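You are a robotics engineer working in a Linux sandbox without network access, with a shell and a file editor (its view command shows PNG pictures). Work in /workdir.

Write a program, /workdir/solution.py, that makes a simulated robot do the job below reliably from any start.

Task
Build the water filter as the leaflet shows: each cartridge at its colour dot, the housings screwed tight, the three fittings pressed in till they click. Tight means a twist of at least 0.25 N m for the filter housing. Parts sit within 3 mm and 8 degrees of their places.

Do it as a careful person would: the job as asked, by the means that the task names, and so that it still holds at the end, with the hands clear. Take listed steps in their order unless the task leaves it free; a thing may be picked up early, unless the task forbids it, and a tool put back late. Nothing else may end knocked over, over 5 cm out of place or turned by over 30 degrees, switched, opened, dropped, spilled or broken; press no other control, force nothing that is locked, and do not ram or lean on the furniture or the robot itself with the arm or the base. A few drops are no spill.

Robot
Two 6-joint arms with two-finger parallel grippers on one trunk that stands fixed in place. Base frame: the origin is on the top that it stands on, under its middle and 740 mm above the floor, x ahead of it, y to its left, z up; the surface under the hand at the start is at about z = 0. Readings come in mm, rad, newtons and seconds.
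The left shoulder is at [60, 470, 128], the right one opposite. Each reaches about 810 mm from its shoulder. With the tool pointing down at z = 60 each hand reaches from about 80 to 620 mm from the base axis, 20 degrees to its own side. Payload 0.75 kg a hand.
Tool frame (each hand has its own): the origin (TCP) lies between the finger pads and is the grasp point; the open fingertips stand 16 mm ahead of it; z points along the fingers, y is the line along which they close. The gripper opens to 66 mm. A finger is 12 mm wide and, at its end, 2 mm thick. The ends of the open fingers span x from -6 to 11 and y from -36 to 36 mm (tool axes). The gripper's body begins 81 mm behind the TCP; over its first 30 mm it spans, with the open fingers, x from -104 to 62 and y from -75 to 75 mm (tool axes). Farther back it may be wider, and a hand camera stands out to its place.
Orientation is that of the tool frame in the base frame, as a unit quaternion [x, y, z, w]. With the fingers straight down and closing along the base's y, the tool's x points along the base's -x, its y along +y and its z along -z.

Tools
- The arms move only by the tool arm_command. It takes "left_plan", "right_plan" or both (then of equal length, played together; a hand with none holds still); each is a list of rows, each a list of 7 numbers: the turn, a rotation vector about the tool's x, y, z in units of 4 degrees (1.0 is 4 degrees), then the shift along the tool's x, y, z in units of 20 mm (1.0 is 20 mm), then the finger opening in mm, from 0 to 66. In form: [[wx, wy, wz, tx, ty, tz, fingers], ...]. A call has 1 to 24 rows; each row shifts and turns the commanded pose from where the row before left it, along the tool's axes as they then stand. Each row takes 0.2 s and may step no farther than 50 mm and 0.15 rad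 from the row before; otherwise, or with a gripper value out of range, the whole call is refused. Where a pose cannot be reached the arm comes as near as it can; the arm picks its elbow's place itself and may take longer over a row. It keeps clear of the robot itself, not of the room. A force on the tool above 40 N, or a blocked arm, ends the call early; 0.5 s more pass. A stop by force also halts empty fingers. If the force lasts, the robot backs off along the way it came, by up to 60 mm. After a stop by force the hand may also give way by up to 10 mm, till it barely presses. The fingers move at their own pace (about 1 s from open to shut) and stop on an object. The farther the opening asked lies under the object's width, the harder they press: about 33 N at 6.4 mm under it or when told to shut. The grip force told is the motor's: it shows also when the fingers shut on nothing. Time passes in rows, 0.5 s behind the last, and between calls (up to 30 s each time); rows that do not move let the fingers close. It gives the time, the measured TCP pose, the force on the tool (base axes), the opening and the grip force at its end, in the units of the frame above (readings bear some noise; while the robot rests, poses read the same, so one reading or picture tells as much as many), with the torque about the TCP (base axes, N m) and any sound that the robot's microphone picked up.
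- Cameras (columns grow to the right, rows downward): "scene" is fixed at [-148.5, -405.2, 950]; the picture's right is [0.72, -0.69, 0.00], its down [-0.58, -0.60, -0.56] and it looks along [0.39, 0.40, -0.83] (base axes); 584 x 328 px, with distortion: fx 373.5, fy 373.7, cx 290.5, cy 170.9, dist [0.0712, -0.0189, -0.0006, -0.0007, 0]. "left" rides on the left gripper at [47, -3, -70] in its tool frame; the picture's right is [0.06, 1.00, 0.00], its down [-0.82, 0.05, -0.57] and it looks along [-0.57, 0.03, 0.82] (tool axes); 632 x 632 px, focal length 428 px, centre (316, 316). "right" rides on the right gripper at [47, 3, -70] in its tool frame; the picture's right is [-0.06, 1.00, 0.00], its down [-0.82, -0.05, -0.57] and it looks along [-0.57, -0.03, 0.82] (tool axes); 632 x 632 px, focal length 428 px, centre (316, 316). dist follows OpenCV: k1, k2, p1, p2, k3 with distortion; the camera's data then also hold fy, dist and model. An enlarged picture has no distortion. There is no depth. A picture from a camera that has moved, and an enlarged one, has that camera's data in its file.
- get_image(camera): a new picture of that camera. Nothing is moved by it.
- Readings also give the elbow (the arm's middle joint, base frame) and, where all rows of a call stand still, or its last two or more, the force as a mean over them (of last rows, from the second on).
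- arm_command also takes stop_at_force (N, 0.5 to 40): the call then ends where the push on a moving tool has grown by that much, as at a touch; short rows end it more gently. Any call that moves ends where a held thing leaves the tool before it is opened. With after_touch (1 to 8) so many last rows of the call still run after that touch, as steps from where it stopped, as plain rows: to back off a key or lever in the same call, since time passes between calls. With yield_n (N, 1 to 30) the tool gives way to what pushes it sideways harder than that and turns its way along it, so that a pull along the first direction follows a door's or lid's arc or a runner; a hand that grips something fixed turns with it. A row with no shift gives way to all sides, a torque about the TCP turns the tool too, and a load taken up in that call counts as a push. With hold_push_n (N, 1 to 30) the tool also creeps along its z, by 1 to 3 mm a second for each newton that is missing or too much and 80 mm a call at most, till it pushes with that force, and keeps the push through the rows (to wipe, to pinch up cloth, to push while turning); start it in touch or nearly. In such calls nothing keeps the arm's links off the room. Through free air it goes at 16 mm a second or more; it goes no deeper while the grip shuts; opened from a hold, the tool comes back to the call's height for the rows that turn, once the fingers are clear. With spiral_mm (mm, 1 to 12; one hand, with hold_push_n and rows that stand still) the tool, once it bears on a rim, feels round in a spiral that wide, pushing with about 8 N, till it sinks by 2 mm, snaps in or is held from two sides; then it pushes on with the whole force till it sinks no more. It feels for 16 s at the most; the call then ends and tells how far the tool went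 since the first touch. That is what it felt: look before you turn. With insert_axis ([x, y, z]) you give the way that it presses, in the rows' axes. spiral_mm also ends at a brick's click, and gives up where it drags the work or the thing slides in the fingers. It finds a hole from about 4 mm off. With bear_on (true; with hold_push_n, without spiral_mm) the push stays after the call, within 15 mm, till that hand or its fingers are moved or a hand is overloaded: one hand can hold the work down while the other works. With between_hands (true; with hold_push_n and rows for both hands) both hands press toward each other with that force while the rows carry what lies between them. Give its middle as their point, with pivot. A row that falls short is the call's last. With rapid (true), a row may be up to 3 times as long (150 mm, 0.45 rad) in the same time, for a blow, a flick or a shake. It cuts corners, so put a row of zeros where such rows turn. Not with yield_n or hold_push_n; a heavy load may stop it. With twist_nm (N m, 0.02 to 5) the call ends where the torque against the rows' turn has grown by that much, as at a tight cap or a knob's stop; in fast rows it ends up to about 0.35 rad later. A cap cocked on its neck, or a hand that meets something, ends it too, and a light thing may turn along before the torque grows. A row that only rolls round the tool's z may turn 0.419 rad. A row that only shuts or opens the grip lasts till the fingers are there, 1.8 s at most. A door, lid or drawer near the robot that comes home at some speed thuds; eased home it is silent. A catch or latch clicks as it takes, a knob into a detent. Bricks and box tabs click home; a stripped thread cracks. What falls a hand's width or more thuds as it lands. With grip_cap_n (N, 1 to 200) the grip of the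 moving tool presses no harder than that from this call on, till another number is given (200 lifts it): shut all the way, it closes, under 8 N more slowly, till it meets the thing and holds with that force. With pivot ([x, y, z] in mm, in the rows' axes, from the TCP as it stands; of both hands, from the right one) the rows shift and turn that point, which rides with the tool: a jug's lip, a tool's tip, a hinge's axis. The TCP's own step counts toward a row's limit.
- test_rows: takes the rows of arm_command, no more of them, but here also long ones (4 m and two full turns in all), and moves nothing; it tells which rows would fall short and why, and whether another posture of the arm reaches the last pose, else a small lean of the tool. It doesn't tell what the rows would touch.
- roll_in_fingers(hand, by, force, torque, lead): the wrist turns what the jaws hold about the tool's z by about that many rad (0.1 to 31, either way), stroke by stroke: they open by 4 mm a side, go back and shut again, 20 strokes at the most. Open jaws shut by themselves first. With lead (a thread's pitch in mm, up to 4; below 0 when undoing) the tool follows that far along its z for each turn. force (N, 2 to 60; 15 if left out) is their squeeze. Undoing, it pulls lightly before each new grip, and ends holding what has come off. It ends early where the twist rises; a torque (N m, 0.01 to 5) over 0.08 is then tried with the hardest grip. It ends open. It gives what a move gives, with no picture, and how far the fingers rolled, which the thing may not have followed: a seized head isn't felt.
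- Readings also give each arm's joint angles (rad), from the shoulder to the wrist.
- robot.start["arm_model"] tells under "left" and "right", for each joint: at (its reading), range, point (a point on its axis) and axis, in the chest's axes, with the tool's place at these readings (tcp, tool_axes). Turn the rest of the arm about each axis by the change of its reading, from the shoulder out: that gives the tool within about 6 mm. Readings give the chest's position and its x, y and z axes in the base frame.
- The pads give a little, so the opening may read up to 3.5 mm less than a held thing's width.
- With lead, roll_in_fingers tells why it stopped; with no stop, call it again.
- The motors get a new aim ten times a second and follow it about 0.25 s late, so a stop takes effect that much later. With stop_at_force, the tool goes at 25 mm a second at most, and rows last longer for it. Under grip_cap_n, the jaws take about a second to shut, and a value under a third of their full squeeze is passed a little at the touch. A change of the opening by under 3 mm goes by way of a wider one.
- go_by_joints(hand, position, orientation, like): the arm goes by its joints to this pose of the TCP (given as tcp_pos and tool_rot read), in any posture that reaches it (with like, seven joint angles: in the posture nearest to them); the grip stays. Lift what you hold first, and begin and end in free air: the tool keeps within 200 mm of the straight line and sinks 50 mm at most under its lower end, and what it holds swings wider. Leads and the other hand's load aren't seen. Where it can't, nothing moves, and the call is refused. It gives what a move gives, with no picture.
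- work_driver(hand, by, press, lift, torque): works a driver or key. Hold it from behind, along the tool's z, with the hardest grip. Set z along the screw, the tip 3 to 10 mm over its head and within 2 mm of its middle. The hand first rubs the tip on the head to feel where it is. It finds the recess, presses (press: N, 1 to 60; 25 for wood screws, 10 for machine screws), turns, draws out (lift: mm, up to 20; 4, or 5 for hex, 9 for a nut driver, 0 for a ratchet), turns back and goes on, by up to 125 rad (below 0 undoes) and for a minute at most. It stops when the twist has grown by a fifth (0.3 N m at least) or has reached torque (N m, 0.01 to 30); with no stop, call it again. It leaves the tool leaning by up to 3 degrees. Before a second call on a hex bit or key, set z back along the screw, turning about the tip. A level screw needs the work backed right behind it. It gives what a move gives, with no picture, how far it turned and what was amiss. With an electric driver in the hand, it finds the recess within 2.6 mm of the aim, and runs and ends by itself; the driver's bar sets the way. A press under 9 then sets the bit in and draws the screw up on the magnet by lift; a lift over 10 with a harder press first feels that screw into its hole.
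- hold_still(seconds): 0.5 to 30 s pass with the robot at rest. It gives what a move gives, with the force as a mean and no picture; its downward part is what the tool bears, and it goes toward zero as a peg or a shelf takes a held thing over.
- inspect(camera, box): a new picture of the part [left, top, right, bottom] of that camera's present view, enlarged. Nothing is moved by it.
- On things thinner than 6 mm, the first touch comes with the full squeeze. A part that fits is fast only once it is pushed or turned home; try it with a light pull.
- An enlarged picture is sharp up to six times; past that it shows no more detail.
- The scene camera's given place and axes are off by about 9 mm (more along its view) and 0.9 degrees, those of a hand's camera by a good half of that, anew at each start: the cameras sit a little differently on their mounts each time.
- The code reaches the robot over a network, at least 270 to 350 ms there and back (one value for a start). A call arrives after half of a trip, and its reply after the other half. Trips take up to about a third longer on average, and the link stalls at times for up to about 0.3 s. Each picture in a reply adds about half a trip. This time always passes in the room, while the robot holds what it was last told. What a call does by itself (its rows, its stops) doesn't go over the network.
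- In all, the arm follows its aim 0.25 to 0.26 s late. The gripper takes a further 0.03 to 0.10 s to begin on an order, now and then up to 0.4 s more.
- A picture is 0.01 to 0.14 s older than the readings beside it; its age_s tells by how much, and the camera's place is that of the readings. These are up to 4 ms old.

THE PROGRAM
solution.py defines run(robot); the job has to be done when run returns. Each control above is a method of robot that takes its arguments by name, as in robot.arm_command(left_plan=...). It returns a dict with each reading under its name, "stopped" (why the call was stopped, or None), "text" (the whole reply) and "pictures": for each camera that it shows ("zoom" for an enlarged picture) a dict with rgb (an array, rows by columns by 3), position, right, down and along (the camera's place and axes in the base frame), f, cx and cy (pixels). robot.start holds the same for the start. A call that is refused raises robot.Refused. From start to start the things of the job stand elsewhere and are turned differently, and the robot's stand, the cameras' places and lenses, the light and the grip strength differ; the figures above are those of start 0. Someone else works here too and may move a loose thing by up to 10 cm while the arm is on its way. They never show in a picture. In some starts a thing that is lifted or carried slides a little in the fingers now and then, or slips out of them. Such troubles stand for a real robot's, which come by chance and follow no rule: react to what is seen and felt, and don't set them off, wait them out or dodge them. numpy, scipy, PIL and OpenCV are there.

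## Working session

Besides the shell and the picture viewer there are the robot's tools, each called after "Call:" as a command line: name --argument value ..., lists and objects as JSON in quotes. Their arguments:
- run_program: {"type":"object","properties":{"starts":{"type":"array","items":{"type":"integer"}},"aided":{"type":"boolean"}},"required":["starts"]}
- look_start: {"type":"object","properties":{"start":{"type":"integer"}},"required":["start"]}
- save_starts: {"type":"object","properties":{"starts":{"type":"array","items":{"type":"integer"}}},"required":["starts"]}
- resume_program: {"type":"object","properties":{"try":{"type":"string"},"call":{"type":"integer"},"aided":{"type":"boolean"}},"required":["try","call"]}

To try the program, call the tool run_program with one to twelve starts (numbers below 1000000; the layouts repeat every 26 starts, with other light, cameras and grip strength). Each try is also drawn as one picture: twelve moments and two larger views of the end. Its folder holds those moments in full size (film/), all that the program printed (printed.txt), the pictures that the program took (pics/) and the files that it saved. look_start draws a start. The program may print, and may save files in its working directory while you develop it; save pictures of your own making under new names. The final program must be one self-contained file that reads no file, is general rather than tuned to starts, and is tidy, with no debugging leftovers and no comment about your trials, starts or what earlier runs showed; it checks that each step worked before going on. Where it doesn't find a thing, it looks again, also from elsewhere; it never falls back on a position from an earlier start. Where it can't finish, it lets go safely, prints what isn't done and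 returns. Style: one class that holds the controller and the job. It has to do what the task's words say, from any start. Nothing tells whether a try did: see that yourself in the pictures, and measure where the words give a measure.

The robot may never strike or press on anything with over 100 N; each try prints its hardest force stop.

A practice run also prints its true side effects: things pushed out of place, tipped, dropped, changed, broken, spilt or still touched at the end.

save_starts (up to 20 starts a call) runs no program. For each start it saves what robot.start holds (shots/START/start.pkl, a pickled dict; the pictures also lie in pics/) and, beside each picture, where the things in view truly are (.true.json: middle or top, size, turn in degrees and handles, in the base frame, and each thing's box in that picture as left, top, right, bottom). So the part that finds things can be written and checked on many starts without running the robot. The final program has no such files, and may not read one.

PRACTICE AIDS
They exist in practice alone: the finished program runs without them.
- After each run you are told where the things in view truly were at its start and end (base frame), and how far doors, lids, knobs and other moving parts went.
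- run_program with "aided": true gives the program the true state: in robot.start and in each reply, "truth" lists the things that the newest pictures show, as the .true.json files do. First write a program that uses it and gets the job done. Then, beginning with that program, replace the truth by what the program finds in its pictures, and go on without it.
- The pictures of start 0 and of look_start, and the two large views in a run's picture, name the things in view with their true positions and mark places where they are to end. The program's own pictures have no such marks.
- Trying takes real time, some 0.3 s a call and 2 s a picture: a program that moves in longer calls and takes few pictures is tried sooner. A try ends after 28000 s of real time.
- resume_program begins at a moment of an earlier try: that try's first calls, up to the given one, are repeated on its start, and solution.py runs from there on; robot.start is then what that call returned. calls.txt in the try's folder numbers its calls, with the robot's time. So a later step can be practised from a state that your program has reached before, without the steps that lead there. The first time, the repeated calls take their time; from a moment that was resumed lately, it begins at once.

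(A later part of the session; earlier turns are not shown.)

```bash
cd /workdir/dev; wc -l src/*.py; cat src/a_geo.py src/b_shapes.py
```

```text
  215 src/a_geo.py
  113 src/b_shapes.py
  195 src/c_parts.py
  306 src/d_vision.py
  222 src/e_motion.py
  230 src/f_look.py
   92 src/g_plan.py
  111 src/h_act.py
 1484 total
"""Builds the water filter with two arms and their hand cameras.

The arms first calibrate themselves on pictures of the filter's base and survey the table. Each part is then found
by fitting its outline to pictures, picked up, passed from hand to hand where reach or attitude ask for it, put in
its place, screwed or pressed home, and checked. Lengths are in mm, angles in rad, and poses are 4 x 4 matrices.
"""
import contextlib
import functools
import heapq
import itertools
from types import SimpleNamespace as Record

import cv2
import numpy as np
from scipy.spatial import ConvexHull
from scipy.spatial.transform import Rotation

# ---------------------------------------------------------------------------------------------------------- poses

X, Y, Z = np.eye(3)
ORIGIN = np.zeros(3)
norm = np.linalg.norm


def unit(v):
    return v / np.maximum(norm(v, axis=-1, keepdims=True), 1e-12)


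def ramp(x, zero, one):
    return np.clip((x - zero) / (one - zero), 0, 1)


def round_angles(count):
    return np.arange(count) * 2 * np.pi / count


def pose(turn=ORIGIN, shift=ORIGIN):
    """Poses from rotation vectors and shifts."""
    turn, shift = np.broadcast_arrays(np.asarray(turn, float), np.asarray(shift, float))
    angle = norm(turn, axis=-1)[..., None, None]
    K = np.zeros(turn.shape[:-1] + (4, 4))
    K[..., [2, 0, 1], [1, 2, 0]] = unit(turn)
    K = K - K.swapaxes(-1, -2)
    T = np.eye(4) + np.sin(angle) * K + (1 - np.cos(angle)) * (K @ K)
    T[..., :3, 3] = shift
    return T


def spin(axis, angle):
    return pose(np.multiply.outer(angle, axis))


def moved(shift):
    return pose(shift=shift)


def frame(y, z, origin=ORIGIN):
    """Poses from their y and z axes."""
    columns = np.stack(np.broadcast_arrays(np.cross(y, z), y, z, origin), -1)
    return np.concatenate([columns, np.broadcast_to([0, 0, 0, 1.0], columns.shape[:-2] + (1, 4))], -2)


def inverse(T):
    return np.linalg.inv(T)


def apply(T, points):
    return np.asarray(points) @ T[..., :3, :3].swapaxes(-1, -2) + T[..., None, :3, 3]


def place(T, point):
    return T[..., :3, :3] @ np.asarray(point, float) + T[..., :3, 3]


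def twist(T):
    """Rotation vectors and shifts of poses, six numbers each."""
    return np.concatenate([Rotation.from_matrix(T[..., :3, :3]).as_rotvec(), T[..., :3, 3]], -1)


def untwist(v):
    return pose(v[..., :3], v[..., 3:])


def adjoint(T):
    """Carries a small twist from the frame T into its parent."""
    R = T[:3, :3]
    return np.block([[R, np.zeros((3, 3))], [np.cross(T[:3, 3], R.T).T, R]])


def levelled(T):
    """The pose set flat on the table."""
    return pose(np.arctan2(T[1, 0], T[0, 0]) * Z, T[:3, 3] * (1, 1, 0))


def paced(rows):
    """The shares of a way that are done after each row, with a soft start and end; at full pace it takes rows."""
    count = int(rows + min(2 * np.sqrt(rows), 2)) + 1
    speed = np.minimum(np.minimum(np.arange(count), np.arange(count)[::-1]) + 1, 3)
    return np.cumsum(speed) / speed.sum()


def angle_between(a, b):
    return np.arccos(np.clip((unit(a) * unit(b)).sum(-1), -1, 1))


# ----------------------------------------------------------------------------------------------------------- arms

SIDE = {"left": -1.0, "right": 1.0}
MOUNT = {"left": pose((-0.4905, -0.4616, 1.4583), (47.0, -2.75, -70.5)),
         "right": pose((-0.4691, -0.4984, 1.5747), (47.0, 2.75, -70.5))}
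LINKS = np.array([(0, 0, 0), (0, 0, 0), (59.55, 0, 300), (0, 0, 200), (0, 0, 100), (0, 0, 70), (0, 0, 129.8)])
MASSES = (0.8, 0.79, 0.32, 0.41, 0.115, 0.75)
MASS_CENTRES = ((0, 0, 0), (20, 0, 206), (0, 0, 106), (0, 0, 51), (0, 0, 47), (-10, 0, 40))
# The joints keep to a box that leaves out the stretched elbow and the straight wrist.
JOINT_LOW = np.array([-2.2, -1.45, 0.40, -2.9, 0.3, -2.95])
JOINT_HIGH = np.array([2.2, 1.17, 2.85, 2.9, 2.12, 2.95])
SAG = np.array([0, 2.4, 2.4, 12, 12, 0]) * 1e-3             # rad per N m of the arm's own weight
PLAY = np.array([5, 9, 7, 2, 1.5, 5]) * 1e-3                # rad by which friction holds a joint behind its aim
STIFFNESS = np.array([150.0, 250, 225, 60, 106, 40])        # N m per rad
# How far the frames of the six joints, the tool and the camera may lie from the drawing: turns, then shifts.
BUILD_SPREAD = np.array([[0.007, 0.007, 0.016, 5, 5, 4], [0.0015, 0.015, 0.0015, 0.5, 0.5, 0.5],
                         [0.0015, 0.015, 0.0015, 0.5, 0.5, 0.5], [0.0015, 0.0015, 0.05, 0.5, 0.5, 0.5],
                         [0.0015, 0.05, 0.0015, 0.5, 0.5, 0.5], [0.0015, 0.0015, 0.05, 0.5, 0.5, 0.5],
                         [0.003, 0.003, 0.001, 0.5, 0.5, 0.2], [0.012, 0.012, 0.012, 5, 5, 9]])


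def make_build(hand, errors=0 * BUILD_SPREAD):
    """The geometry of one arm with the given errors in its frames."""
    side = SIDE[hand]
    shoulder = np.array([60, -470 * side, 128])
    axes = np.array([side * Z, Y, Y, side * Z, Y, side * Z])
    links = moved(LINKS)
    links[0] = moved(shoulder)
    return Record(side=side, shoulder=shoulder, axes=axes, links=links @ untwist(errors[:7]), errors=errors,
                  offsets=(errors[:6, :3] * axes).sum(1), mount=MOUNT[hand] @ untwist(errors[7]))


def chain(build, q):
    """The frames of the six links and of the tool."""
    frames = [np.eye(4)]
    for j in range(6):
        frames.append(frames[-1] @ build.links[j] @ spin(build.axes[j], q[..., j]))
    return frames[1:] + [frames[-1] @ build.links[6]]


def tool_pose(build, q):
    return chain(build, q)[-1]


def joints_for(build, T, rounds=3):
    """The joint readings that bring the tool to T. Out of reach, the elbow comes out stretched."""
    upper, bend, fore = norm(LINKS[2]), np.arctan2(LINKS[2, 0], LINKS[2, 2]), LINKS[3:5, 2].sum()
    aim, side = T, build.side
    for remaining in range(rounds, 0, -1):
        x, y, z = np.moveaxis(place(aim, -LINKS[5:].sum(0)) - build.shoulder, -1, 0)
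        elbow = np.arccos(np.clip((x * x + y * y + z * z - upper ** 2 - fore ** 2) / (2 * upper * fore), -1, 1))
        lift = np.arctan2(np.hypot(x, y), z) - np.arctan2(fore * np.sin(elbow), upper + fore * np.cos(elbow))
        swing = np.arctan2(y, x)
        M = spin(Y, -lift - elbow) @ spin(Z, -swing) @ aim
        q = np.stack([side * swing, lift - bend, elbow + bend, side * np.arctan2(M[..., 1, 2], M[..., 0, 2]),
                      np.arccos(np.clip(M[..., 2, 2], -1, 1)), side * np.arctan2(M[..., 2, 1], -M[..., 2, 0])], -1)
        q = q - build.offsets
        if remaining > 1:
            aim = np.where(elbow[..., None, None] > 0, T @ inverse(tool_pose(build, q)) @ aim, aim)
    return q


def joint_room(q):
    """How far the joints lie inside their box; below zero they lie outside."""
    return np.minimum(q - JOINT_LOW, JOINT_HIGH - q).min(-1)


def joint_torques(build, frames, point, force, upto=6):
    """Torques (N m) that a force at a point puts on the first joints."""
    return np.stack([(np.cross(point - F[..., :3, 3], force) * (F[..., :3, :3] @ axis)).sum(-1) * (j < upto) / 1000
                     for j, (F, axis) in enumerate(zip(frames, build.axes))], -1)


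def sag(build, q):
    """How far the joints sink from their aims under the arm's weight."""
    frames = chain(build, q)
    return SAG * sum(joint_torques(build, frames, place(frames[k], MASS_CENTRES[k]), -9.81 * MASSES[k] * Z, k + 1)
                     for k in range(1, 6))


def calibrate(sightings, base):
    """Both arms' builds and the base's pose that best explain sightings of the base and of the fingers.

    A sighting has the hand, its joint readings (None for the fingers), the thing's pose in the camera's frame and
    the weights of a twist in the thing's frame. Also gives each sighting's miss in standard deviations.
    """
    spread = np.r_[BUILD_SPREAD.ravel(), BUILD_SPREAD.ravel(), 1e-5, 1e-5, 1, 300, 300, 1e-3]
    state, misses = np.zeros(len(spread)), np.zeros(len(sightings))
    for round_ in range(7):
        values = (state * spread).reshape(-1, 6)
        builds = {hand: make_build(hand, values[8 * k:8 * k + 8]) for k, hand in enumerate(SIDE)}
        placed = base @ untwist(values[-1])
        normal, pull = np.eye(len(state)), -state
        for i, sighting in enumerate(sightings):
            build, first = builds[sighting.hand], 8 * list(SIDE).index(sighting.hand)
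            J, frames, thing = np.zeros((6, len(values), 6)), {7: build.mount}, np.eye(4)
            if sighting.q is not None:
                frames = dict(enumerate(np.array([np.eye(4)] + chain(build, sighting.q)) @ [*build.links, build.mount]))
                J[:, -1], thing = -np.eye(6), placed
            for k, F in frames.items():
                J[:, first + k] = adjoint(inverse(thing) @ F)
            J = sighting.weights @ J.reshape(6, -1) * spread
            miss = sighting.weights @ twist(inverse(thing) @ frames[7] @ sighting.pose)
            misses[i] = norm(miss)
            trust = 1 / (1 + misses[i] ** 2 / 25) if round_ > 1 else 1
            normal, pull = normal + trust * J.T @ J, pull - trust * J.T @ miss
        state = state + np.linalg.solve(normal, pull)
    return builds, placed, misses


# --------------------------------------------------------------------------------------------------------- shapes
# A shape is made of rods (two ends, two radii, bore) and convex blocks (planes). It carries points on its edges
# (place, direction), on the axes of its rods (place, axis, radius, slope) and on its skin (place, normal, tint).

TINTS = ("any", "white", "grey", "black", "board", "orange", "green", "blue", "red")


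def make_shape(rods=(), blocks=(), edges=(), cores=(), skin=()):
    skin = np.reshape(skin, (-1, 7))
    low, high = skin[:, :3].min(0), skin[:, :3].max(0)
    return Record(rods=list(rods), blocks=list(blocks), edges=np.reshape(edges, (-1, 6)),
                  cores=np.reshape(cores, (-1, 8)), skin=skin, low=low, high=high, middle=(low + high) / 2)


def join(*shapes):
    return make_shape(**{name: [row for shape in shapes for row in getattr(shape, name)]
                         for name in ("rods", "blocks", "edges", "cores", "skin")})


def lathe(profile, tint="any", bore=0.0, at=np.eye(4), rims=None):
    """A turned piece. Its profile and its visible rims (all, if not given) are lists of (height, radius)."""
    axis, tint = at[:3, 2], TINTS.index(tint)
    rods, edges, cores, skin = [], [], [], []

    def spokes(radius, pitch):
        return (at @ spin(Z, round_angles(4 * int(np.clip(1.6 * radius / pitch, 2, 12)))))[:, :3, 0]

    for z, r in profile if rims is None else rims:
        edges += [(*(place(at, z * Z) + r * s), *np.cross(axis, s)) for s in spokes(r, 2.5)]
    closed = [(profile[0][0], bore), *profile, (profile[-1][0], bore)]
    for (z0, r0), (z1, r1) in zip(closed, closed[1:]):
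        length = np.hypot(z1 - z0, r1 - r0)
        for z, r in np.linspace((z0, r0), (z1, r1), int(length / 7) + 3)[:-1]:
            skin += [(*(place(at, z * Z) + r * s), *unit((z1 - z0) * s + (r0 - r1) * axis), tint) for s in spokes(r, 6)]
        if z1 > z0:
            rods.append((place(at, z0 * Z), place(at, z1 * Z), r0, r1, bore))
            marks = np.linspace((z0, r0), (z1, r1), 2 * int(length / 2.8) + 1)[1::2]
            cores += [(*place(at, z * Z), *axis, r, (r1 - r0) / (z1 - z0)) for z, r in marks]
    return make_shape(rods, (), edges, cores, skin)


def block(corners, tint="any", lines=(), pitch=20.0):
    """The convex body over some corners. Its visible edges are given as polylines."""
    hull = ConvexHull(corners)
    edges, skin = [], {}
    for line in lines:
        for a, b in itertools.pairwise(np.array(line, float)):
            edges += [(*p, *unit(b - a)) for p in np.linspace(a, b, int(2 * norm(b - a) / pitch) + 6)[1:-1]]
    for triangle, plane in zip(hull.points[hull.simplices], hull.equations):
        a, b, c = triangle[np.argsort(norm(np.roll(triangle, 1, 0) - np.roll(triangle, 2, 0), axis=1))]
        for s in np.linspace(0, 1, int(norm(b - a) / pitch) + 2):
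            for p in np.linspace(a + s * (b - a), a + s * (c - a), int(s * norm(c - b) / pitch) + 2):
                skin[tuple(np.round(p * 4 / pitch))] = (*p, *plane[:3], TINTS.index(tint))
    return make_shape((), [np.unique(hull.equations.round(4), axis=0)], edges, (), list(skin.values()))


def box(xs, ys, zs):
    return list(itertools.product(xs, ys, zs))


def rectangle(x, y, z):
    return [(x, y, z), (-x, y, z), (-x, -y, z), (x, -y, z), (x, y, z)]


def distance_to(shape, points):
    """The distance of points, given in the shape's frame, from the shape; below zero inside it."""
    nearest = np.full(points.shape[:-1], np.inf)
    for a, b, r0, r1, bore in shape.rods:
        length, offset = norm(b - a), points - a
        along = offset @ (b - a) / length
        radial = np.sqrt(np.maximum(np.einsum("...i,...i", offset, offset) - along ** 2, 0))
        side = radial - r0 - (r1 - r0) * np.clip(along / length, 0, 1)
        side = np.maximum(side, bore - radial) if bore else side
        end = np.maximum(-along, along - length)
        nearest = np.minimum(nearest, np.where((side > 0) & (end > 0), np.hypot(side, end), np.maximum(side, end)))
    for planes in shape.blocks:
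        nearest = np.minimum(nearest, (points @ planes[:, :3].T + planes[:, 3]).max(-1))
    return nearest


def clearance(points, bodies, far=30.0):
    """The distance of points from the nearest of the bodies, which are (shape, pose) pairs; at most far."""
    flat = points.reshape(-1, 3)
    nearest = np.full(len(flat), far)
    if not len(flat):
        return nearest.reshape(points.shape[:-1])
    bounds = np.array(box(*np.stack([flat.min(0), flat.max(0)], 1)))
    for shape, T in bodies:
        back, low, high = inverse(T), shape.low - far, shape.high + far
        local = apply(back, bounds)
        if (local.max(0) > low).all() and (local.min(0) < high).all():
            local = apply(back, flat)
            close = np.flatnonzero(((local > low) & (local < high)).all(1))
            if len(close):
                nearest[close] = np.minimum(nearest[close], distance_to(shape, local[close]))
    return nearest.reshape(points.shape[:-1])


def outline(shape, eye):
    """Places and directions of the edge and silhouette points that show from an eye in the shape's frame."""
    centre, axis, radius, slope = np.split(shape.cores, [3, 6, 7], axis=1)
    along = ((eye - centre) * axis).sum(1, keepdims=True)
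    across = eye - centre - along * axis
    cosine = (radius + slope * along) / np.maximum(norm(across, axis=1, keepdims=True), 1e-6)
    rows = [shape.edges]
    for sign in (-1, 1):
        spoke = cosine * unit(across) + sign * np.sqrt(np.maximum(1 - cosine ** 2, 0)) * np.cross(axis, unit(across))
        rows.append(np.c_[centre + radius * spoke, unit(axis + slope * spoke)][abs(cosine[:, 0]) < 0.9])
    rows = np.concatenate(rows)
    rays = rows[:, None, :3] + unit(eye - rows[:, None, :3]) * np.geomspace(0.8, 130, 16)[:, None]
    return np.hsplit(rows[distance_to(shape, rays).min(1) > -0.06], 2)
```

```bash
cd /workdir/dev; cat src/c_parts.py
```

```text
# ---------------------------------------------------------------------------------------------- the hand, the room

WIDE_OPEN = 66.0
PAD_MIDDLE = 2.8    # the tool's x at the middle of the fingertips
FINGER_CORNERS = np.array(box((-1.6, 8.3), (0, 2), (16,)) + box((-15.5, 16), (3.5, 19), (-20,))
                          + box((-22, 24), (5, 27), (-35,)) + box((-27, 28), (6.5, 29), (-50,)), float)
FINGER_EDGES = np.array([[(15.3, 17.8, -20), (8.3, 2, 16)], [(8.3, 0, 16), (-1.55, 0, 16)],
                         [(-1.55, 0, 16), (-24, 6.2, -45)]])
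PALM = join(block(box((-24, 24), (-75, 75), (-99, -73))), block(box((-112, 20), (-22, 22), (-135, -92))),
            block(box((15, 62), (-12, 12), (-98, -68))))
FIXTURES = [(lathe([(0, 45), (70, 45), (80, 32), (500, 32)]), np.eye(4))] + [
    (lathe([(0, 108), (20, 108), (22, 75), (80, 72), (170, 62)]), moved((60, y, 0))) for y in (-470, 470)]
ROOM_LOW, ROOM_HIGH = np.array([-300, -800, 0]), np.array([680, 575, 750.0])    # till the walls have been seen
UPPER_ARM = np.array(box((-13, 85), (-50, 50), (312,)) + box((-13,), (-50, 50), (120, 220)), float)
UNSURVEYED = [(block(box((-200, 800), (-800, 800), (0, 180)), pitch=500), np.eye(4)),
              (block(box((470, 800), (-320, 320), (0, 280)), pitch=500), np.eye(4))]


@functools.cache
def hand_shape(gap):
    fingers = [block((corners + gap / 2 * Y) * (1, sign, 1), pitch=pitch) for sign in (-1, 1) for corners, pitch in
               ((FINGER_CORNERS[:8], 8), (np.r_[FINGER_CORNERS[4:], box((-20, 20), (6, 28), (-73,))], 24))]
    return join(PALM, *fingers)


def hand_margin(points):
    """The room that points of the hand need round them: the least at the fingertips, whose place is known best."""
    return 0.5 + 6 * ramp(points[:, 2], 10, -90)


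def opening_for(width):
    return min(width + 11, WIDE_OPEN)


def finger_outline(gap):
    lines = [(line + gap / 2 * Y) * (1, sign, 1) for line in FINGER_EDGES for sign in (-1, 1)]
    return make_shape(edges=[(*p, *unit(b - a)) for a, b in lines for p in np.linspace(a, b, 20)[1:-1]], skin=[0] * 7)


def limbs(frames):
    """Upper arm, forearm and wrist as (start, end, radius)."""
    shoulder, elbow, wrist, flange = (frames[k][..., None, :3, 3] for k in (1, 2, 4, 5))
    return [(shoulder, elbow, 40), (elbow, wrist, 32), (wrist, flange, 38)]


def limb_distance(points, start, end, radius):
    share = np.clip(((points - start) * (end - start)).sum(-1) / ((end - start) ** 2).sum(-1), 0, 1)
    return norm(points - start - share[..., None] * (end - start), axis=-1) - radius


# ----------------------------------------------------------------------------------------------------- the things
# A part's z runs along its axis from the end that goes into the base. Branch and hook point along -y, as on the
# leaflet, where they point to the side of the base that has the colour dots.

DECK, NECK_TOP, SPIGOT_TOP, PORT_TOP, BOARD_TOP, BAR_TOP = 28.0, 44.0, 52.0, 42.0, 20.0, 28.0
NECKS = [np.array([x, 0, DECK]) for x in (-85.0, 0.0, 85.0)]
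DOT = np.array([0, -38.0, 0])
PORTS = {"elbow": np.array([-145, 0, DECK]), "stopper": np.array([145, -28, DECK]), "spout": np.array([145, 28, DECK])}
COLOURS = ("orange", "black", "green")
UPRIGHT, LYING = np.eye(4), spin(Y, np.pi / 2)
SPINS = round_angles(24)


def base_shape():
    pieces = [block(box((-165, 165), (-50, 50), (0, 25)) + box((-164, 164), (-49, 49), (26.4,)), "white",
                    [rectangle(164, 49, 26.4)])]
    for neck in NECKS:
        pieces += [lathe([(0, 21.9), (15.4, 21.9)], bore=18.2, at=moved(neck), rims=[(0, 22), (15.4, 21.9), (15.9, 18.2)]),
                   lathe([(0, 6.5), (22, 6.5), (24, 4.5)], at=moved(neck), rims=[(22, 6.5), (24, 4.5)]),
                   lathe([(-1, 6.85), (0.15, 6.85)], at=moved(neck + DOT), rims=[(0.15, 6.85)])]
    for port, r, mouth, tint in zip(PORTS.values(), (9.85, 8.85, 10.85), (6.5, 5.5, 7.5), ("blue", "red", "any")):
        pieces.append(lathe([(0, r), (13.9, r)], tint, mouth, moved(port), [(0, r), (13.9, r), (13.9, mouth)]))
    return join(*pieces)


def leaflet_shape():
    front = [(-210, 37, 265), (-210, -96, 1), (210, -96, 1), (210, 37, 265)]
    back = [(-210, 37, 265), (-210, 95, 0), (210, 95, 0), (210, 37, 265)]
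    return join(block(np.r_[front, front + 2 * Y], "white", [front + front[:1]], 30), block(np.r_[back, back + 2 * Y], pitch=99))


def seal_shape():
    return lathe([(0.4, 27.5), (4.6, 27.5)], "black", 23, rims=list(itertools.product((0.4, 4.6), (23, 27.5))))


def cartridge_shape(tint):
    return join(lathe([(8.3, 16.9), (92, 16.9)], tint, 7), *(
        lathe([(0.5, 16.9), (8.3, 16.9)], bore=8.9, at=end, rims=[(0.5, 16.9), (1.8, 6.9)])
        for end in (np.eye(4), pose(np.pi * X, 100 * Z))), lathe([(99, 14), (99.55, 14)], tint, 11, rims=[]))


def housing_shape():
    clear_body = lathe([(16, 26), (98, 26)], bore=22.6, rims=[])
    return join(lathe([(0, 27), (15.8, 27)], bore=22.6, rims=[(0, 27), (15.8, 27), (15.8, 22.6)]),
                make_shape(skin=clear_body.skin),
                lathe([(98.2, 27), (102, 27), (104, 25)], "white", rims=[(98.2, 27), (102, 27)]),
                lathe([(104, 17), (118.4, 17), (120, 15.5)], "white"))


def stem_shape(radius, tint):
    return lathe([(0, radius - 1), (1.5, radius), (14, radius)], tint, rims=[(0, radius - 1)])


def elbow_shape():
    branch = pose(np.pi / 2 * X, 32 * Z)
    return join(stem_shape(5, "blue"), lathe([(14, 9), (39, 9), (42, 6)], "blue"),
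                lathe([(7, 6.9), (26, 6.9)], "blue", at=branch, rims=[(26, 6.9)]))


def stopper_shape():
    return join(stem_shape(4, "red"), lathe([(14, 9), (30, 9), (32, 7)], "red"))


def spout_shape():
    bend = [np.array([0, 32 * np.cos(a) - 32, 129 + 32 * np.sin(a)]) for a in np.linspace(0, np.pi, 9)]
    course = [44 * Z, *bend, bend[-1] - 13.7 * Z]
    return join(stem_shape(6, "any"), lathe([(14, 13), (40, 13), (44, 9)], "grey"),
                *(lathe([(0, 4.85), (norm(b - a), 4.85)], "grey", at=frame(X, unit(b - a), a),
                        rims=[(norm(b - a), 4.85)] * (b is course[-1])) for a, b in itertools.pairwise(course)))


def grips(centre, width, cost, axis=UPRIGHT, spins=SPINS, depth=9.0, lean=np.pi):
    """Ways to grip a rod at a point of its axis: the jaws spun round the axis, the hand leaning from it."""
    leans = [angle for angle in SPINS - np.pi if abs(angle) <= lean]
    tools = (moved(centre) @ axis @ spin(Z, spins) @ spin(Y, np.add(leans, np.pi))[:, None]
             @ moved((-PAD_MIDDLE, 0, -depth)))
    return [Record(tools=row, width=width, cost=cost) for row in tools]


def make_kind(name, shape, attitudes=(UPRIGHT,), levels=(0,), is_round=False, solid=None, grips=(), entry=0, hover=0, drop=0):
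    """A kind of thing, with the poses in which it can rest over the origin.

    A part also has its grips and three heights over its seat: where it is clear of everything (hover), where it
    meets the base (entry), and where it may be let go (drop).
    """
    rests = []
    for attitude, level in itertools.product(attitudes, levels):
        middle, lowest = place(attitude, shape.middle), apply(attitude, shape.skin[:, :3])[:, 2].min()
        rests.append(moved((-middle[0], -middle[1], level - lowest)) @ attitude)
    return Record(name=name, shape=shape, solid=solid or shape, rests=rests, is_round=is_round,
                  points=shape.skin[::2 * (len(shape.skin) // 300) + 1, :3], grips=grips, entry=entry, hover=hover or entry, drop=drop)


BASE = make_kind("base", base_shape())
BOARD = make_kind("board", block(box((-134, 134), (-114, 114), (0, 19.5)), "board", [rectangle(134, 114, 19.5)]))
BAR = make_kind("bar", block(box((-14, 14), (-40, 40), (BOARD_TOP, BAR_TOP))))
LEAFLET = make_kind("leaflet", leaflet_shape())
SEAL = make_kind("seal", seal_shape(), [UPRIGHT], (BAR_TOP, BOARD_TOP, 0), True, entry=16, drop=4,
                 grips=grips(2.5 * Z, 55, 0, depth=11, lean=0.8) + grips(2.5 * Z, 55, 3, depth=14.6, lean=0.1))
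CARTRIDGES = {tint: make_kind(tint + " cartridge", cartridge_shape(tint), [UPRIGHT, LYING], (2, BOARD_TOP), True,
                              entry=24,
                              grips=grips(82 * Z, 34, 0) + grips(50 * Z, 34, 2) + grips(18 * Z, 34, 3))
              for tint in COLOURS}
HOUSING = make_kind("housing", housing_shape(), [UPRIGHT, LYING], (BOARD_TOP, 0), True,
                    lathe([(0, 27), (104, 27), (104, 17), (120, 17)]), entry=16, hover=100, drop=8,
                    grips=grips(113 * Z, 34, 0) + grips(90 * Z, 54, 1) + grips(50 * Z, 54, 3) + grips(12 * Z, 54, 4))
ELBOW = make_kind("elbow", elbow_shape(), [LYING, inverse(LYING), UPRIGHT], (0, BOARD_TOP), entry=14,
                  grips=grips(33 * Z, 18, 0) + grips(19 * Z, 18, 1, depth=10.5) + grips(6 * Z, 10, 3, depth=12)
                  + grips((0, -19, 32), 14, 2, spin(X, np.pi / 2), depth=11))
STOPPER = make_kind("stopper", stopper_shape(), [UPRIGHT, LYING], (0, BOARD_TOP), True, entry=14,
                    grips=grips(23 * Z, 18, 0, depth=10.5) + grips(6 * Z, 8, 3, depth=12))
SPOUT = make_kind("spout", spout_shape(), [spin(Y, 1.635), spin(Y, -1.635), UPRIGHT], (0, 12), entry=14,
                  grips=grips(28 * Z, 26, 0) + grips(62 * Z, 10, 1, depth=11) + grips(105 * Z, 10, 2, depth=12))


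@functools.cache
def grip_table(name):
    """Those grips of a part that the open fingers can come to. Of a round part, a group differs only in spin."""
    kind, rows = PARTS[name], []
    for group, row in enumerate(kind.grips):
        hand = hand_shape(min(row.width + 7, WIDE_OPEN)).skin[:, :3]
        swept = apply(row.tools, np.concatenate([hand - back * Z for back in (0, 6, 13, 21, 30)]))
        between = distance_to(hand_shape(row.width), apply(inverse(row.tools), kind.shape.skin[:, :3])).min(1)
        for tool in row.tools[(clearance(swept, [(kind.solid, UPRIGHT)], 2.0).min(1) > 1) & (between > -0.5)]:
            rows.append((tool, row.width, row.cost, group if kind.is_round else len(rows)))
    return Record(**dict(zip(("tools", "widths", "costs", "groups"), map(np.array, zip(*rows)))))


def partners(table, choice, tool, width):
    """Those of some grips in a table with which one hand can take a part from the other's grip."""
    choice = choice[table.tools[choice, :3, 2] @ tool[:3, 2] < 0.3]
    for back in (0, 12, 30):
        for other_width in set(table.widths[choice]):
            some = choice[table.widths[choice] == other_width]
            seen = inverse(tool) @ table.tools[some]
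            for T, shut, opened in ((seen, width, other_width), (inverse(seen), other_width, width)):
                hand = np.concatenate([hand_shape(gap).skin[k::3, :3] for k, gap in enumerate((opening_for(opened), opened)[:2 - bool(back)])])
                room = clearance(apply(T, hand - back * Z), [(hand_shape(shut), UPRIGHT)], 15.0)
                choice = np.setdiff1d(choice, some[(room < 1.5 + 1.5 * hand_margin(hand)).any(1)])
    return choice


PARTS = {kind.name: kind for kind in (SEAL, *CARTRIDGES.values(), HOUSING, ELBOW, STOPPER, SPOUT)}
```

```bash
cd /workdir/dev; cat src/e_motion.py
```

```text
# -------------------------------------------------------------------------------------------------------- the job

JOINT_REACH = np.array([500, 500, 400, 200, 250, 150])      # mm by which a rad of each joint counts as travel
LEAST_STEP = np.array([0.5, 0.5, 0.6, 1.5, 1.2, 5]) * 1e-3  # smaller corrections are lost in a joint's friction
LEAST_MERIT = 0.3
STAND_OFF = moved(-40 * Z)                                  # from a grip, back to where the last look is taken
NOWHERE = moved(-2000 * Z)                                  # the pose of a thing that has not been found


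class Setback(Exception):
    """A step did not come off."""


class FilterBuilder:
    """The controller of both arms, and the job."""

    def __init__(self, robot):
        self.robot, self.heard = robot, ""
        self.left, self.right = self.arms = [
            Record(name=hand, drawn=make_build(hand), build=make_build(hand), trim=ORIGIN, opening=WIDE_OPEN, held=None,
                   hold=None, width=0, bias=np.zeros(6), view=None) for hand in SIDE]
        self.things, self.base, self.keep_out, self.walls = [], None, UNSURVEYED, ROOM_HIGH.copy()
        self.table, self.whim = None, 0.0
        self.read(robot.start)
        for arm in self.arms:
            arm.aim, arm.aim_known = self.eased(arm, arm.q), False

    # ---- readings and commands

    def read(self, reply):
        self.heard += reply.get("text") or ""
        for arm in self.arms:
            arm.reading = pose(Rotation.from_quat(reply[arm.name + "_tool_rot"]).as_rotvec(), reply[arm.name + "_tcp_pos"])
            arm.q = joints_for(arm.drawn, moved(arm.trim) @ arm.reading, 1)
            arm.gap, arm.force = reply[arm.name + "_finger_gap"], np.array(reply[arm.name + "_contact_force"])
            arm.torque = np.array(reply[arm.name + "_ft_torque"])
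        return reply

    def other(self, arm):
        return self.right if arm is self.left else self.left

    def tool(self, arm):
        return tool_pose(arm.build, arm.q)

    def send(self, arm, aims, **options):
        """Moves the joints' aims through the given ones, a row each. Gives why the robot stopped, if it did."""
        rows = []
        for aim in aims:
            for parts in itertools.count(1):
                poses = tool_pose(arm.drawn, np.linspace(arm.aim, aim, parts + 1))
                steps = twist(inverse(poses[:-1]) @ poses[1:])
                if norm(steps[:, :3], axis=1).max() < 0.149 and norm(steps[:, 3:], axis=1).max() < 49:
                    break
            rows += np.c_[steps[:, :3] / np.radians(4), steps[:, 3:] / 20, [arm.opening] * parts].round(8).tolist()
            arm.aim = aim
        for chunk in np.array_split(rows, -(-len(rows) // 24)):
            reply = self.read(self.robot.arm_command(**{arm.name + "_plan": chunk.tolist()}, **options))
            if reply["stopped"]:
                arm.aim, arm.aim_known = arm.q, False
                return reply["stopped"]
        return None

    def set_aim(self, arm):
        """Rows only change the robot's aim, so where that is in doubt it is set outright. This needs free air."""
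        aim = self.eased(arm, arm.q)
        T = tool_pose(arm.drawn, aim)
        with contextlib.suppress(self.robot.Refused):
            self.read(self.robot.go_by_joints(hand=arm.name, position=T[:3, 3].tolist(), like=np.insert(aim, 2, 0).tolist(),
                                              orientation=Rotation.from_matrix(T[:3, :3]).as_quat().tolist()))
            arm.aim, arm.aim_known = aim, True

    def eased(self, arm, q):
        """The aim at which the joints, standing at q, push neither way."""
        return q + arm.bias - sag(arm.drawn, q)

    def drive(self, arm, path, free=True):
        """Leads the joints along a path, each aim ahead of its joint by the play. Free moves teach their bias."""
        anchor, heading, aims = arm.q, np.zeros(6), []
        for q, offset in zip(path, self.eased(arm, np.array(path)) - path):
            going = abs(q - anchor) > LEAST_STEP
            anchor, heading = np.where(going, q, anchor), np.where(going, np.sign(q - anchor), heading)
            aims.append(anchor + heading * PLAY + offset)
        stopped = self.send(arm, [*aims, aims[-1], self.eased(arm, anchor)])
        if stopped:
            raise Setback(f"the {arm.name} arm stopped: {stopped}")
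        if free:
            arm.bias = np.clip(arm.bias + 0.35 * (anchor - arm.q) * (heading != 0), -0.012, 0.012)

    def set_fingers(self, arm, opening):
        """Lets the arm rest and moves the fingers."""
        rows = 3 + int(min(abs(opening - arm.gap), 25 if opening == 0 else WIDE_OPEN) / 11)
        arm.opening = float(np.clip(opening, 0, WIDE_OPEN))
        self.send(arm, [self.eased(arm, arm.q)] * rows)

    def reach(self, arm, T):
        q = joints_for(arm.build, T)
        if joint_room(q).min() < -0.07:
            raise Setback(f"a pose is out of the {arm.name} arm's reach")
        return q

    def slide(self, arm, T, pace=12.0, free=True):
        """Moves the tool straight to T, by at most pace mm a row."""
        start = self.tool(arm)
        way = twist(inverse(start) @ T)
        shares = paced(max(norm(way[3:]) / pace, norm(way[:3]) / 0.1))
        self.drive(arm, self.reach(arm, start @ untwist(np.outer(shares, way))), free)

    def settle(self, arm, T, point=10 * Z, within=2.0):
        """Brings the tool to T, correcting till the given point of it is within so many mm of its place."""
        for _ in range(4):
            miss = inverse(T) @ self.tool(arm)
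            if norm(place(miss, point) - point) < within and norm(twist(miss)[:3]) < 0.012:
                return
            self.slide(arm, T)

    def nudge(self, arm, point, shift):
        """Shifts a point of the tool a little, by the wrist, which has the least play, and the shoulder's lift."""
        frames = chain(arm.build, arm.q)
        J = 1000 * joint_torques(arm.build, frames, place(frames[-1], point), np.eye(3))
        for joints in ([3, 4], [1, 3, 4], [1, 2, 3, 4], [0, 1, 2, 3, 4]):
            step = np.zeros(6)
            step[joints] = np.linalg.solve(J[:, joints].T @ J[:, joints] + 300 * np.eye(len(joints)), J[:, joints].T @ shift)
            if norm((J @ step - shift) * (1, 1, 0.3)) < 0.15 + 0.03 * norm(shift):
                break
        self.drive(arm, arm.q + np.outer(paced(norm(shift) / 3), step), norm(shift) < 3)

    # ---- keeping clear

    def where(self, thing):
        for arm in self.arms:
            if arm.held is thing:
                return self.tool(arm) @ arm.hold
        return thing.pose if thing.seat is None else self.base.pose @ thing.seat

    def arm_bodies(self, arm, q, gap):
        frames = chain(arm.build, q)
        rods = [(a[0], b[0], radius, radius, 0) for a, b, radius in limbs(frames)]
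        bounds = [(*(end + side), 0, 0, 0, 0) for rod in rods for end in rod[:2] for side in (-40, 40)]
        return [(hand_shape(round(gap)), frames[-1]), (make_shape(rods, skin=bounds), np.eye(4))]

    def bodies(self, arm=None, but=(), keep_out=True):
        """All that stands in the room, but for some things; for an arm also the other arm."""
        bodies = FIXTURES + self.keep_out * keep_out + [(thing.kind.solid, self.where(thing)) for thing in self.things
                                             if not any(thing is spared for spared in (*but, arm and arm.held))]
        if arm:
            bodies += self.arm_bodies(self.other(arm), self.other(arm).q, self.other(arm).gap)
        return bodies

    def free_room(self, points, bodies, far):
        return np.minimum(clearance(points, bodies, far), np.minimum(points - ROOM_LOW, self.walls - points).min(-1))

    def rooms(self, arm, q, gap, bodies, load=None, thinning=1, far=46.5):
        """For each posture the room (mm) at points of arm, hand and load, and the room that each point needs."""
        frames = chain(arm.build, np.atleast_2d(q))
        hand = hand_shape(round(gap)).skin[::thinning, :3]
        points, (upper, fore, wrist) = apply(frames[-1], hand), limbs(frames)
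        parts = [(self.free_room(points, bodies, far), hand_margin(hand)), (limb_distance(points[:, ::2], *upper), 8),
                 (3 * limb_distance(points[:, ::2], *fore), 1), (self.free_room(apply(frames[1], UPPER_ARM), (), far), 6)]
        for start, end, radius in (fore, wrist):
            parts.append((self.free_room(start + (end - start) * np.linspace(0, 1, 9)[:, None], bodies, radius + far) - radius, 6))
        if load is not None:
            parts.append((self.free_room(apply(frames[-1], load), bodies, far), 1))
        return np.hstack([room for room, _ in parts]), np.hstack([np.broadcast_to(need, room.shape[1]) for room, need in parts])

    def leeway(self, *args):
        """For each posture the least room (mm, up to 40) that there is to spare."""
        return np.subtract(*self.rooms(*args)).min(1)

    def load(self, arm):
        return apply(arm.hold, arm.held.kind.points) if arm.held else None

    def route(self, arm, goal, berth=20.0):
        """Postures through which the arm comes to the goal, keeping the berth except near both ends."""
        bodies, load, ends = self.bodies(arm), self.load(arm), np.array([arm.q, goal])
        end_room, tools = self.leeway(arm, ends, arm.gap, bodies, load, 2), tool_pose(arm.build, ends)

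        def clear(q):
            away = norm((q[:, None] - ends) * JOINT_REACH, axis=-1)
            return self.leeway(arm, q, arm.gap, bodies, load, 2) >= np.minimum(berth, (end_room - 2 + away / 12).min(1))

        aside = [moved(h * Z) @ tools @ moved(-back * Z) for h in (0, 60, 130, 220) for back in (0, 60, 130)][1:]
        mixed = ends[0] + RANDOM.uniform(-0.1, 1.1, (50, 6)) * (ends[1] - ends[0]) + RANDOM.normal(0, 0.15, (50, 6))
        lifted = np.r_[ends, ends, mixed] - np.outer(np.r_[0.2, 0.2, 0.45, 0.45, RANDOM.uniform(0, 0.7, 50)], np.eye(6)[1])
        nodes = np.clip(np.r_[joints_for(arm.build, np.concatenate(aside)), lifted], JOINT_LOW, JOINT_HIGH)
        nodes = np.r_[ends, nodes[clear(nodes)][:45]]
        apart = norm((nodes[:, None] - nodes) * JOINT_REACH, axis=-1)
        queue, reached = [(0, 0, [0])], set()
        while queue:
            _, cost, way = heapq.heappop(queue)
            if way[-1] in reached or len(way) > 1 and not all(
                    clear(np.linspace(*nodes[way[-2:]], int(apart[way[-2], way[-1]] / step) + 3)).all() for step in (90, 15)):
                continue
            if way[-1] == 1:
                return nodes[way]
            reached.add(way[-1])
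            for node in set(range(len(nodes))) - reached:
                further = cost + apart[way[-1], node] + 80
                heapq.heappush(queue, (further + apart[node, 1], further, way + [node]))
        if berth > 10:
            return self.route(arm, goal, berth / 2)
        raise Setback(f"there is no free way for the {arm.name} arm")

    def travel(self, arm, goal):
        """Takes the arm through free air to a posture."""
        if not arm.aim_known:
            self.set_aim(arm)
        if norm((goal - arm.q) * JOINT_REACH) < 4:
            return
        path = []
        for a, b in itertools.pairwise(self.route(arm, goal)):
            poses = tool_pose(arm.drawn, np.linspace(a, b, 11))
            steps = twist(inverse(poses[:-1]) @ poses[1:])
            rows = 10 * max(norm(steps[:, 3:], axis=1).max() / 40, norm(steps[:, :3], axis=1).max() / 0.14)
            path += list(a + np.outer(paced(rows), b - a))
        self.drive(arm, path)

    def park(self, arm):
        """Takes the arm up and out of the other's way."""
        parked = np.array([0.1, -0.3, 1.35, 0, 1.75, 0])
        if norm((parked - arm.q) * JOINT_REACH) > 30:
            self.travel(arm, parked)
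```

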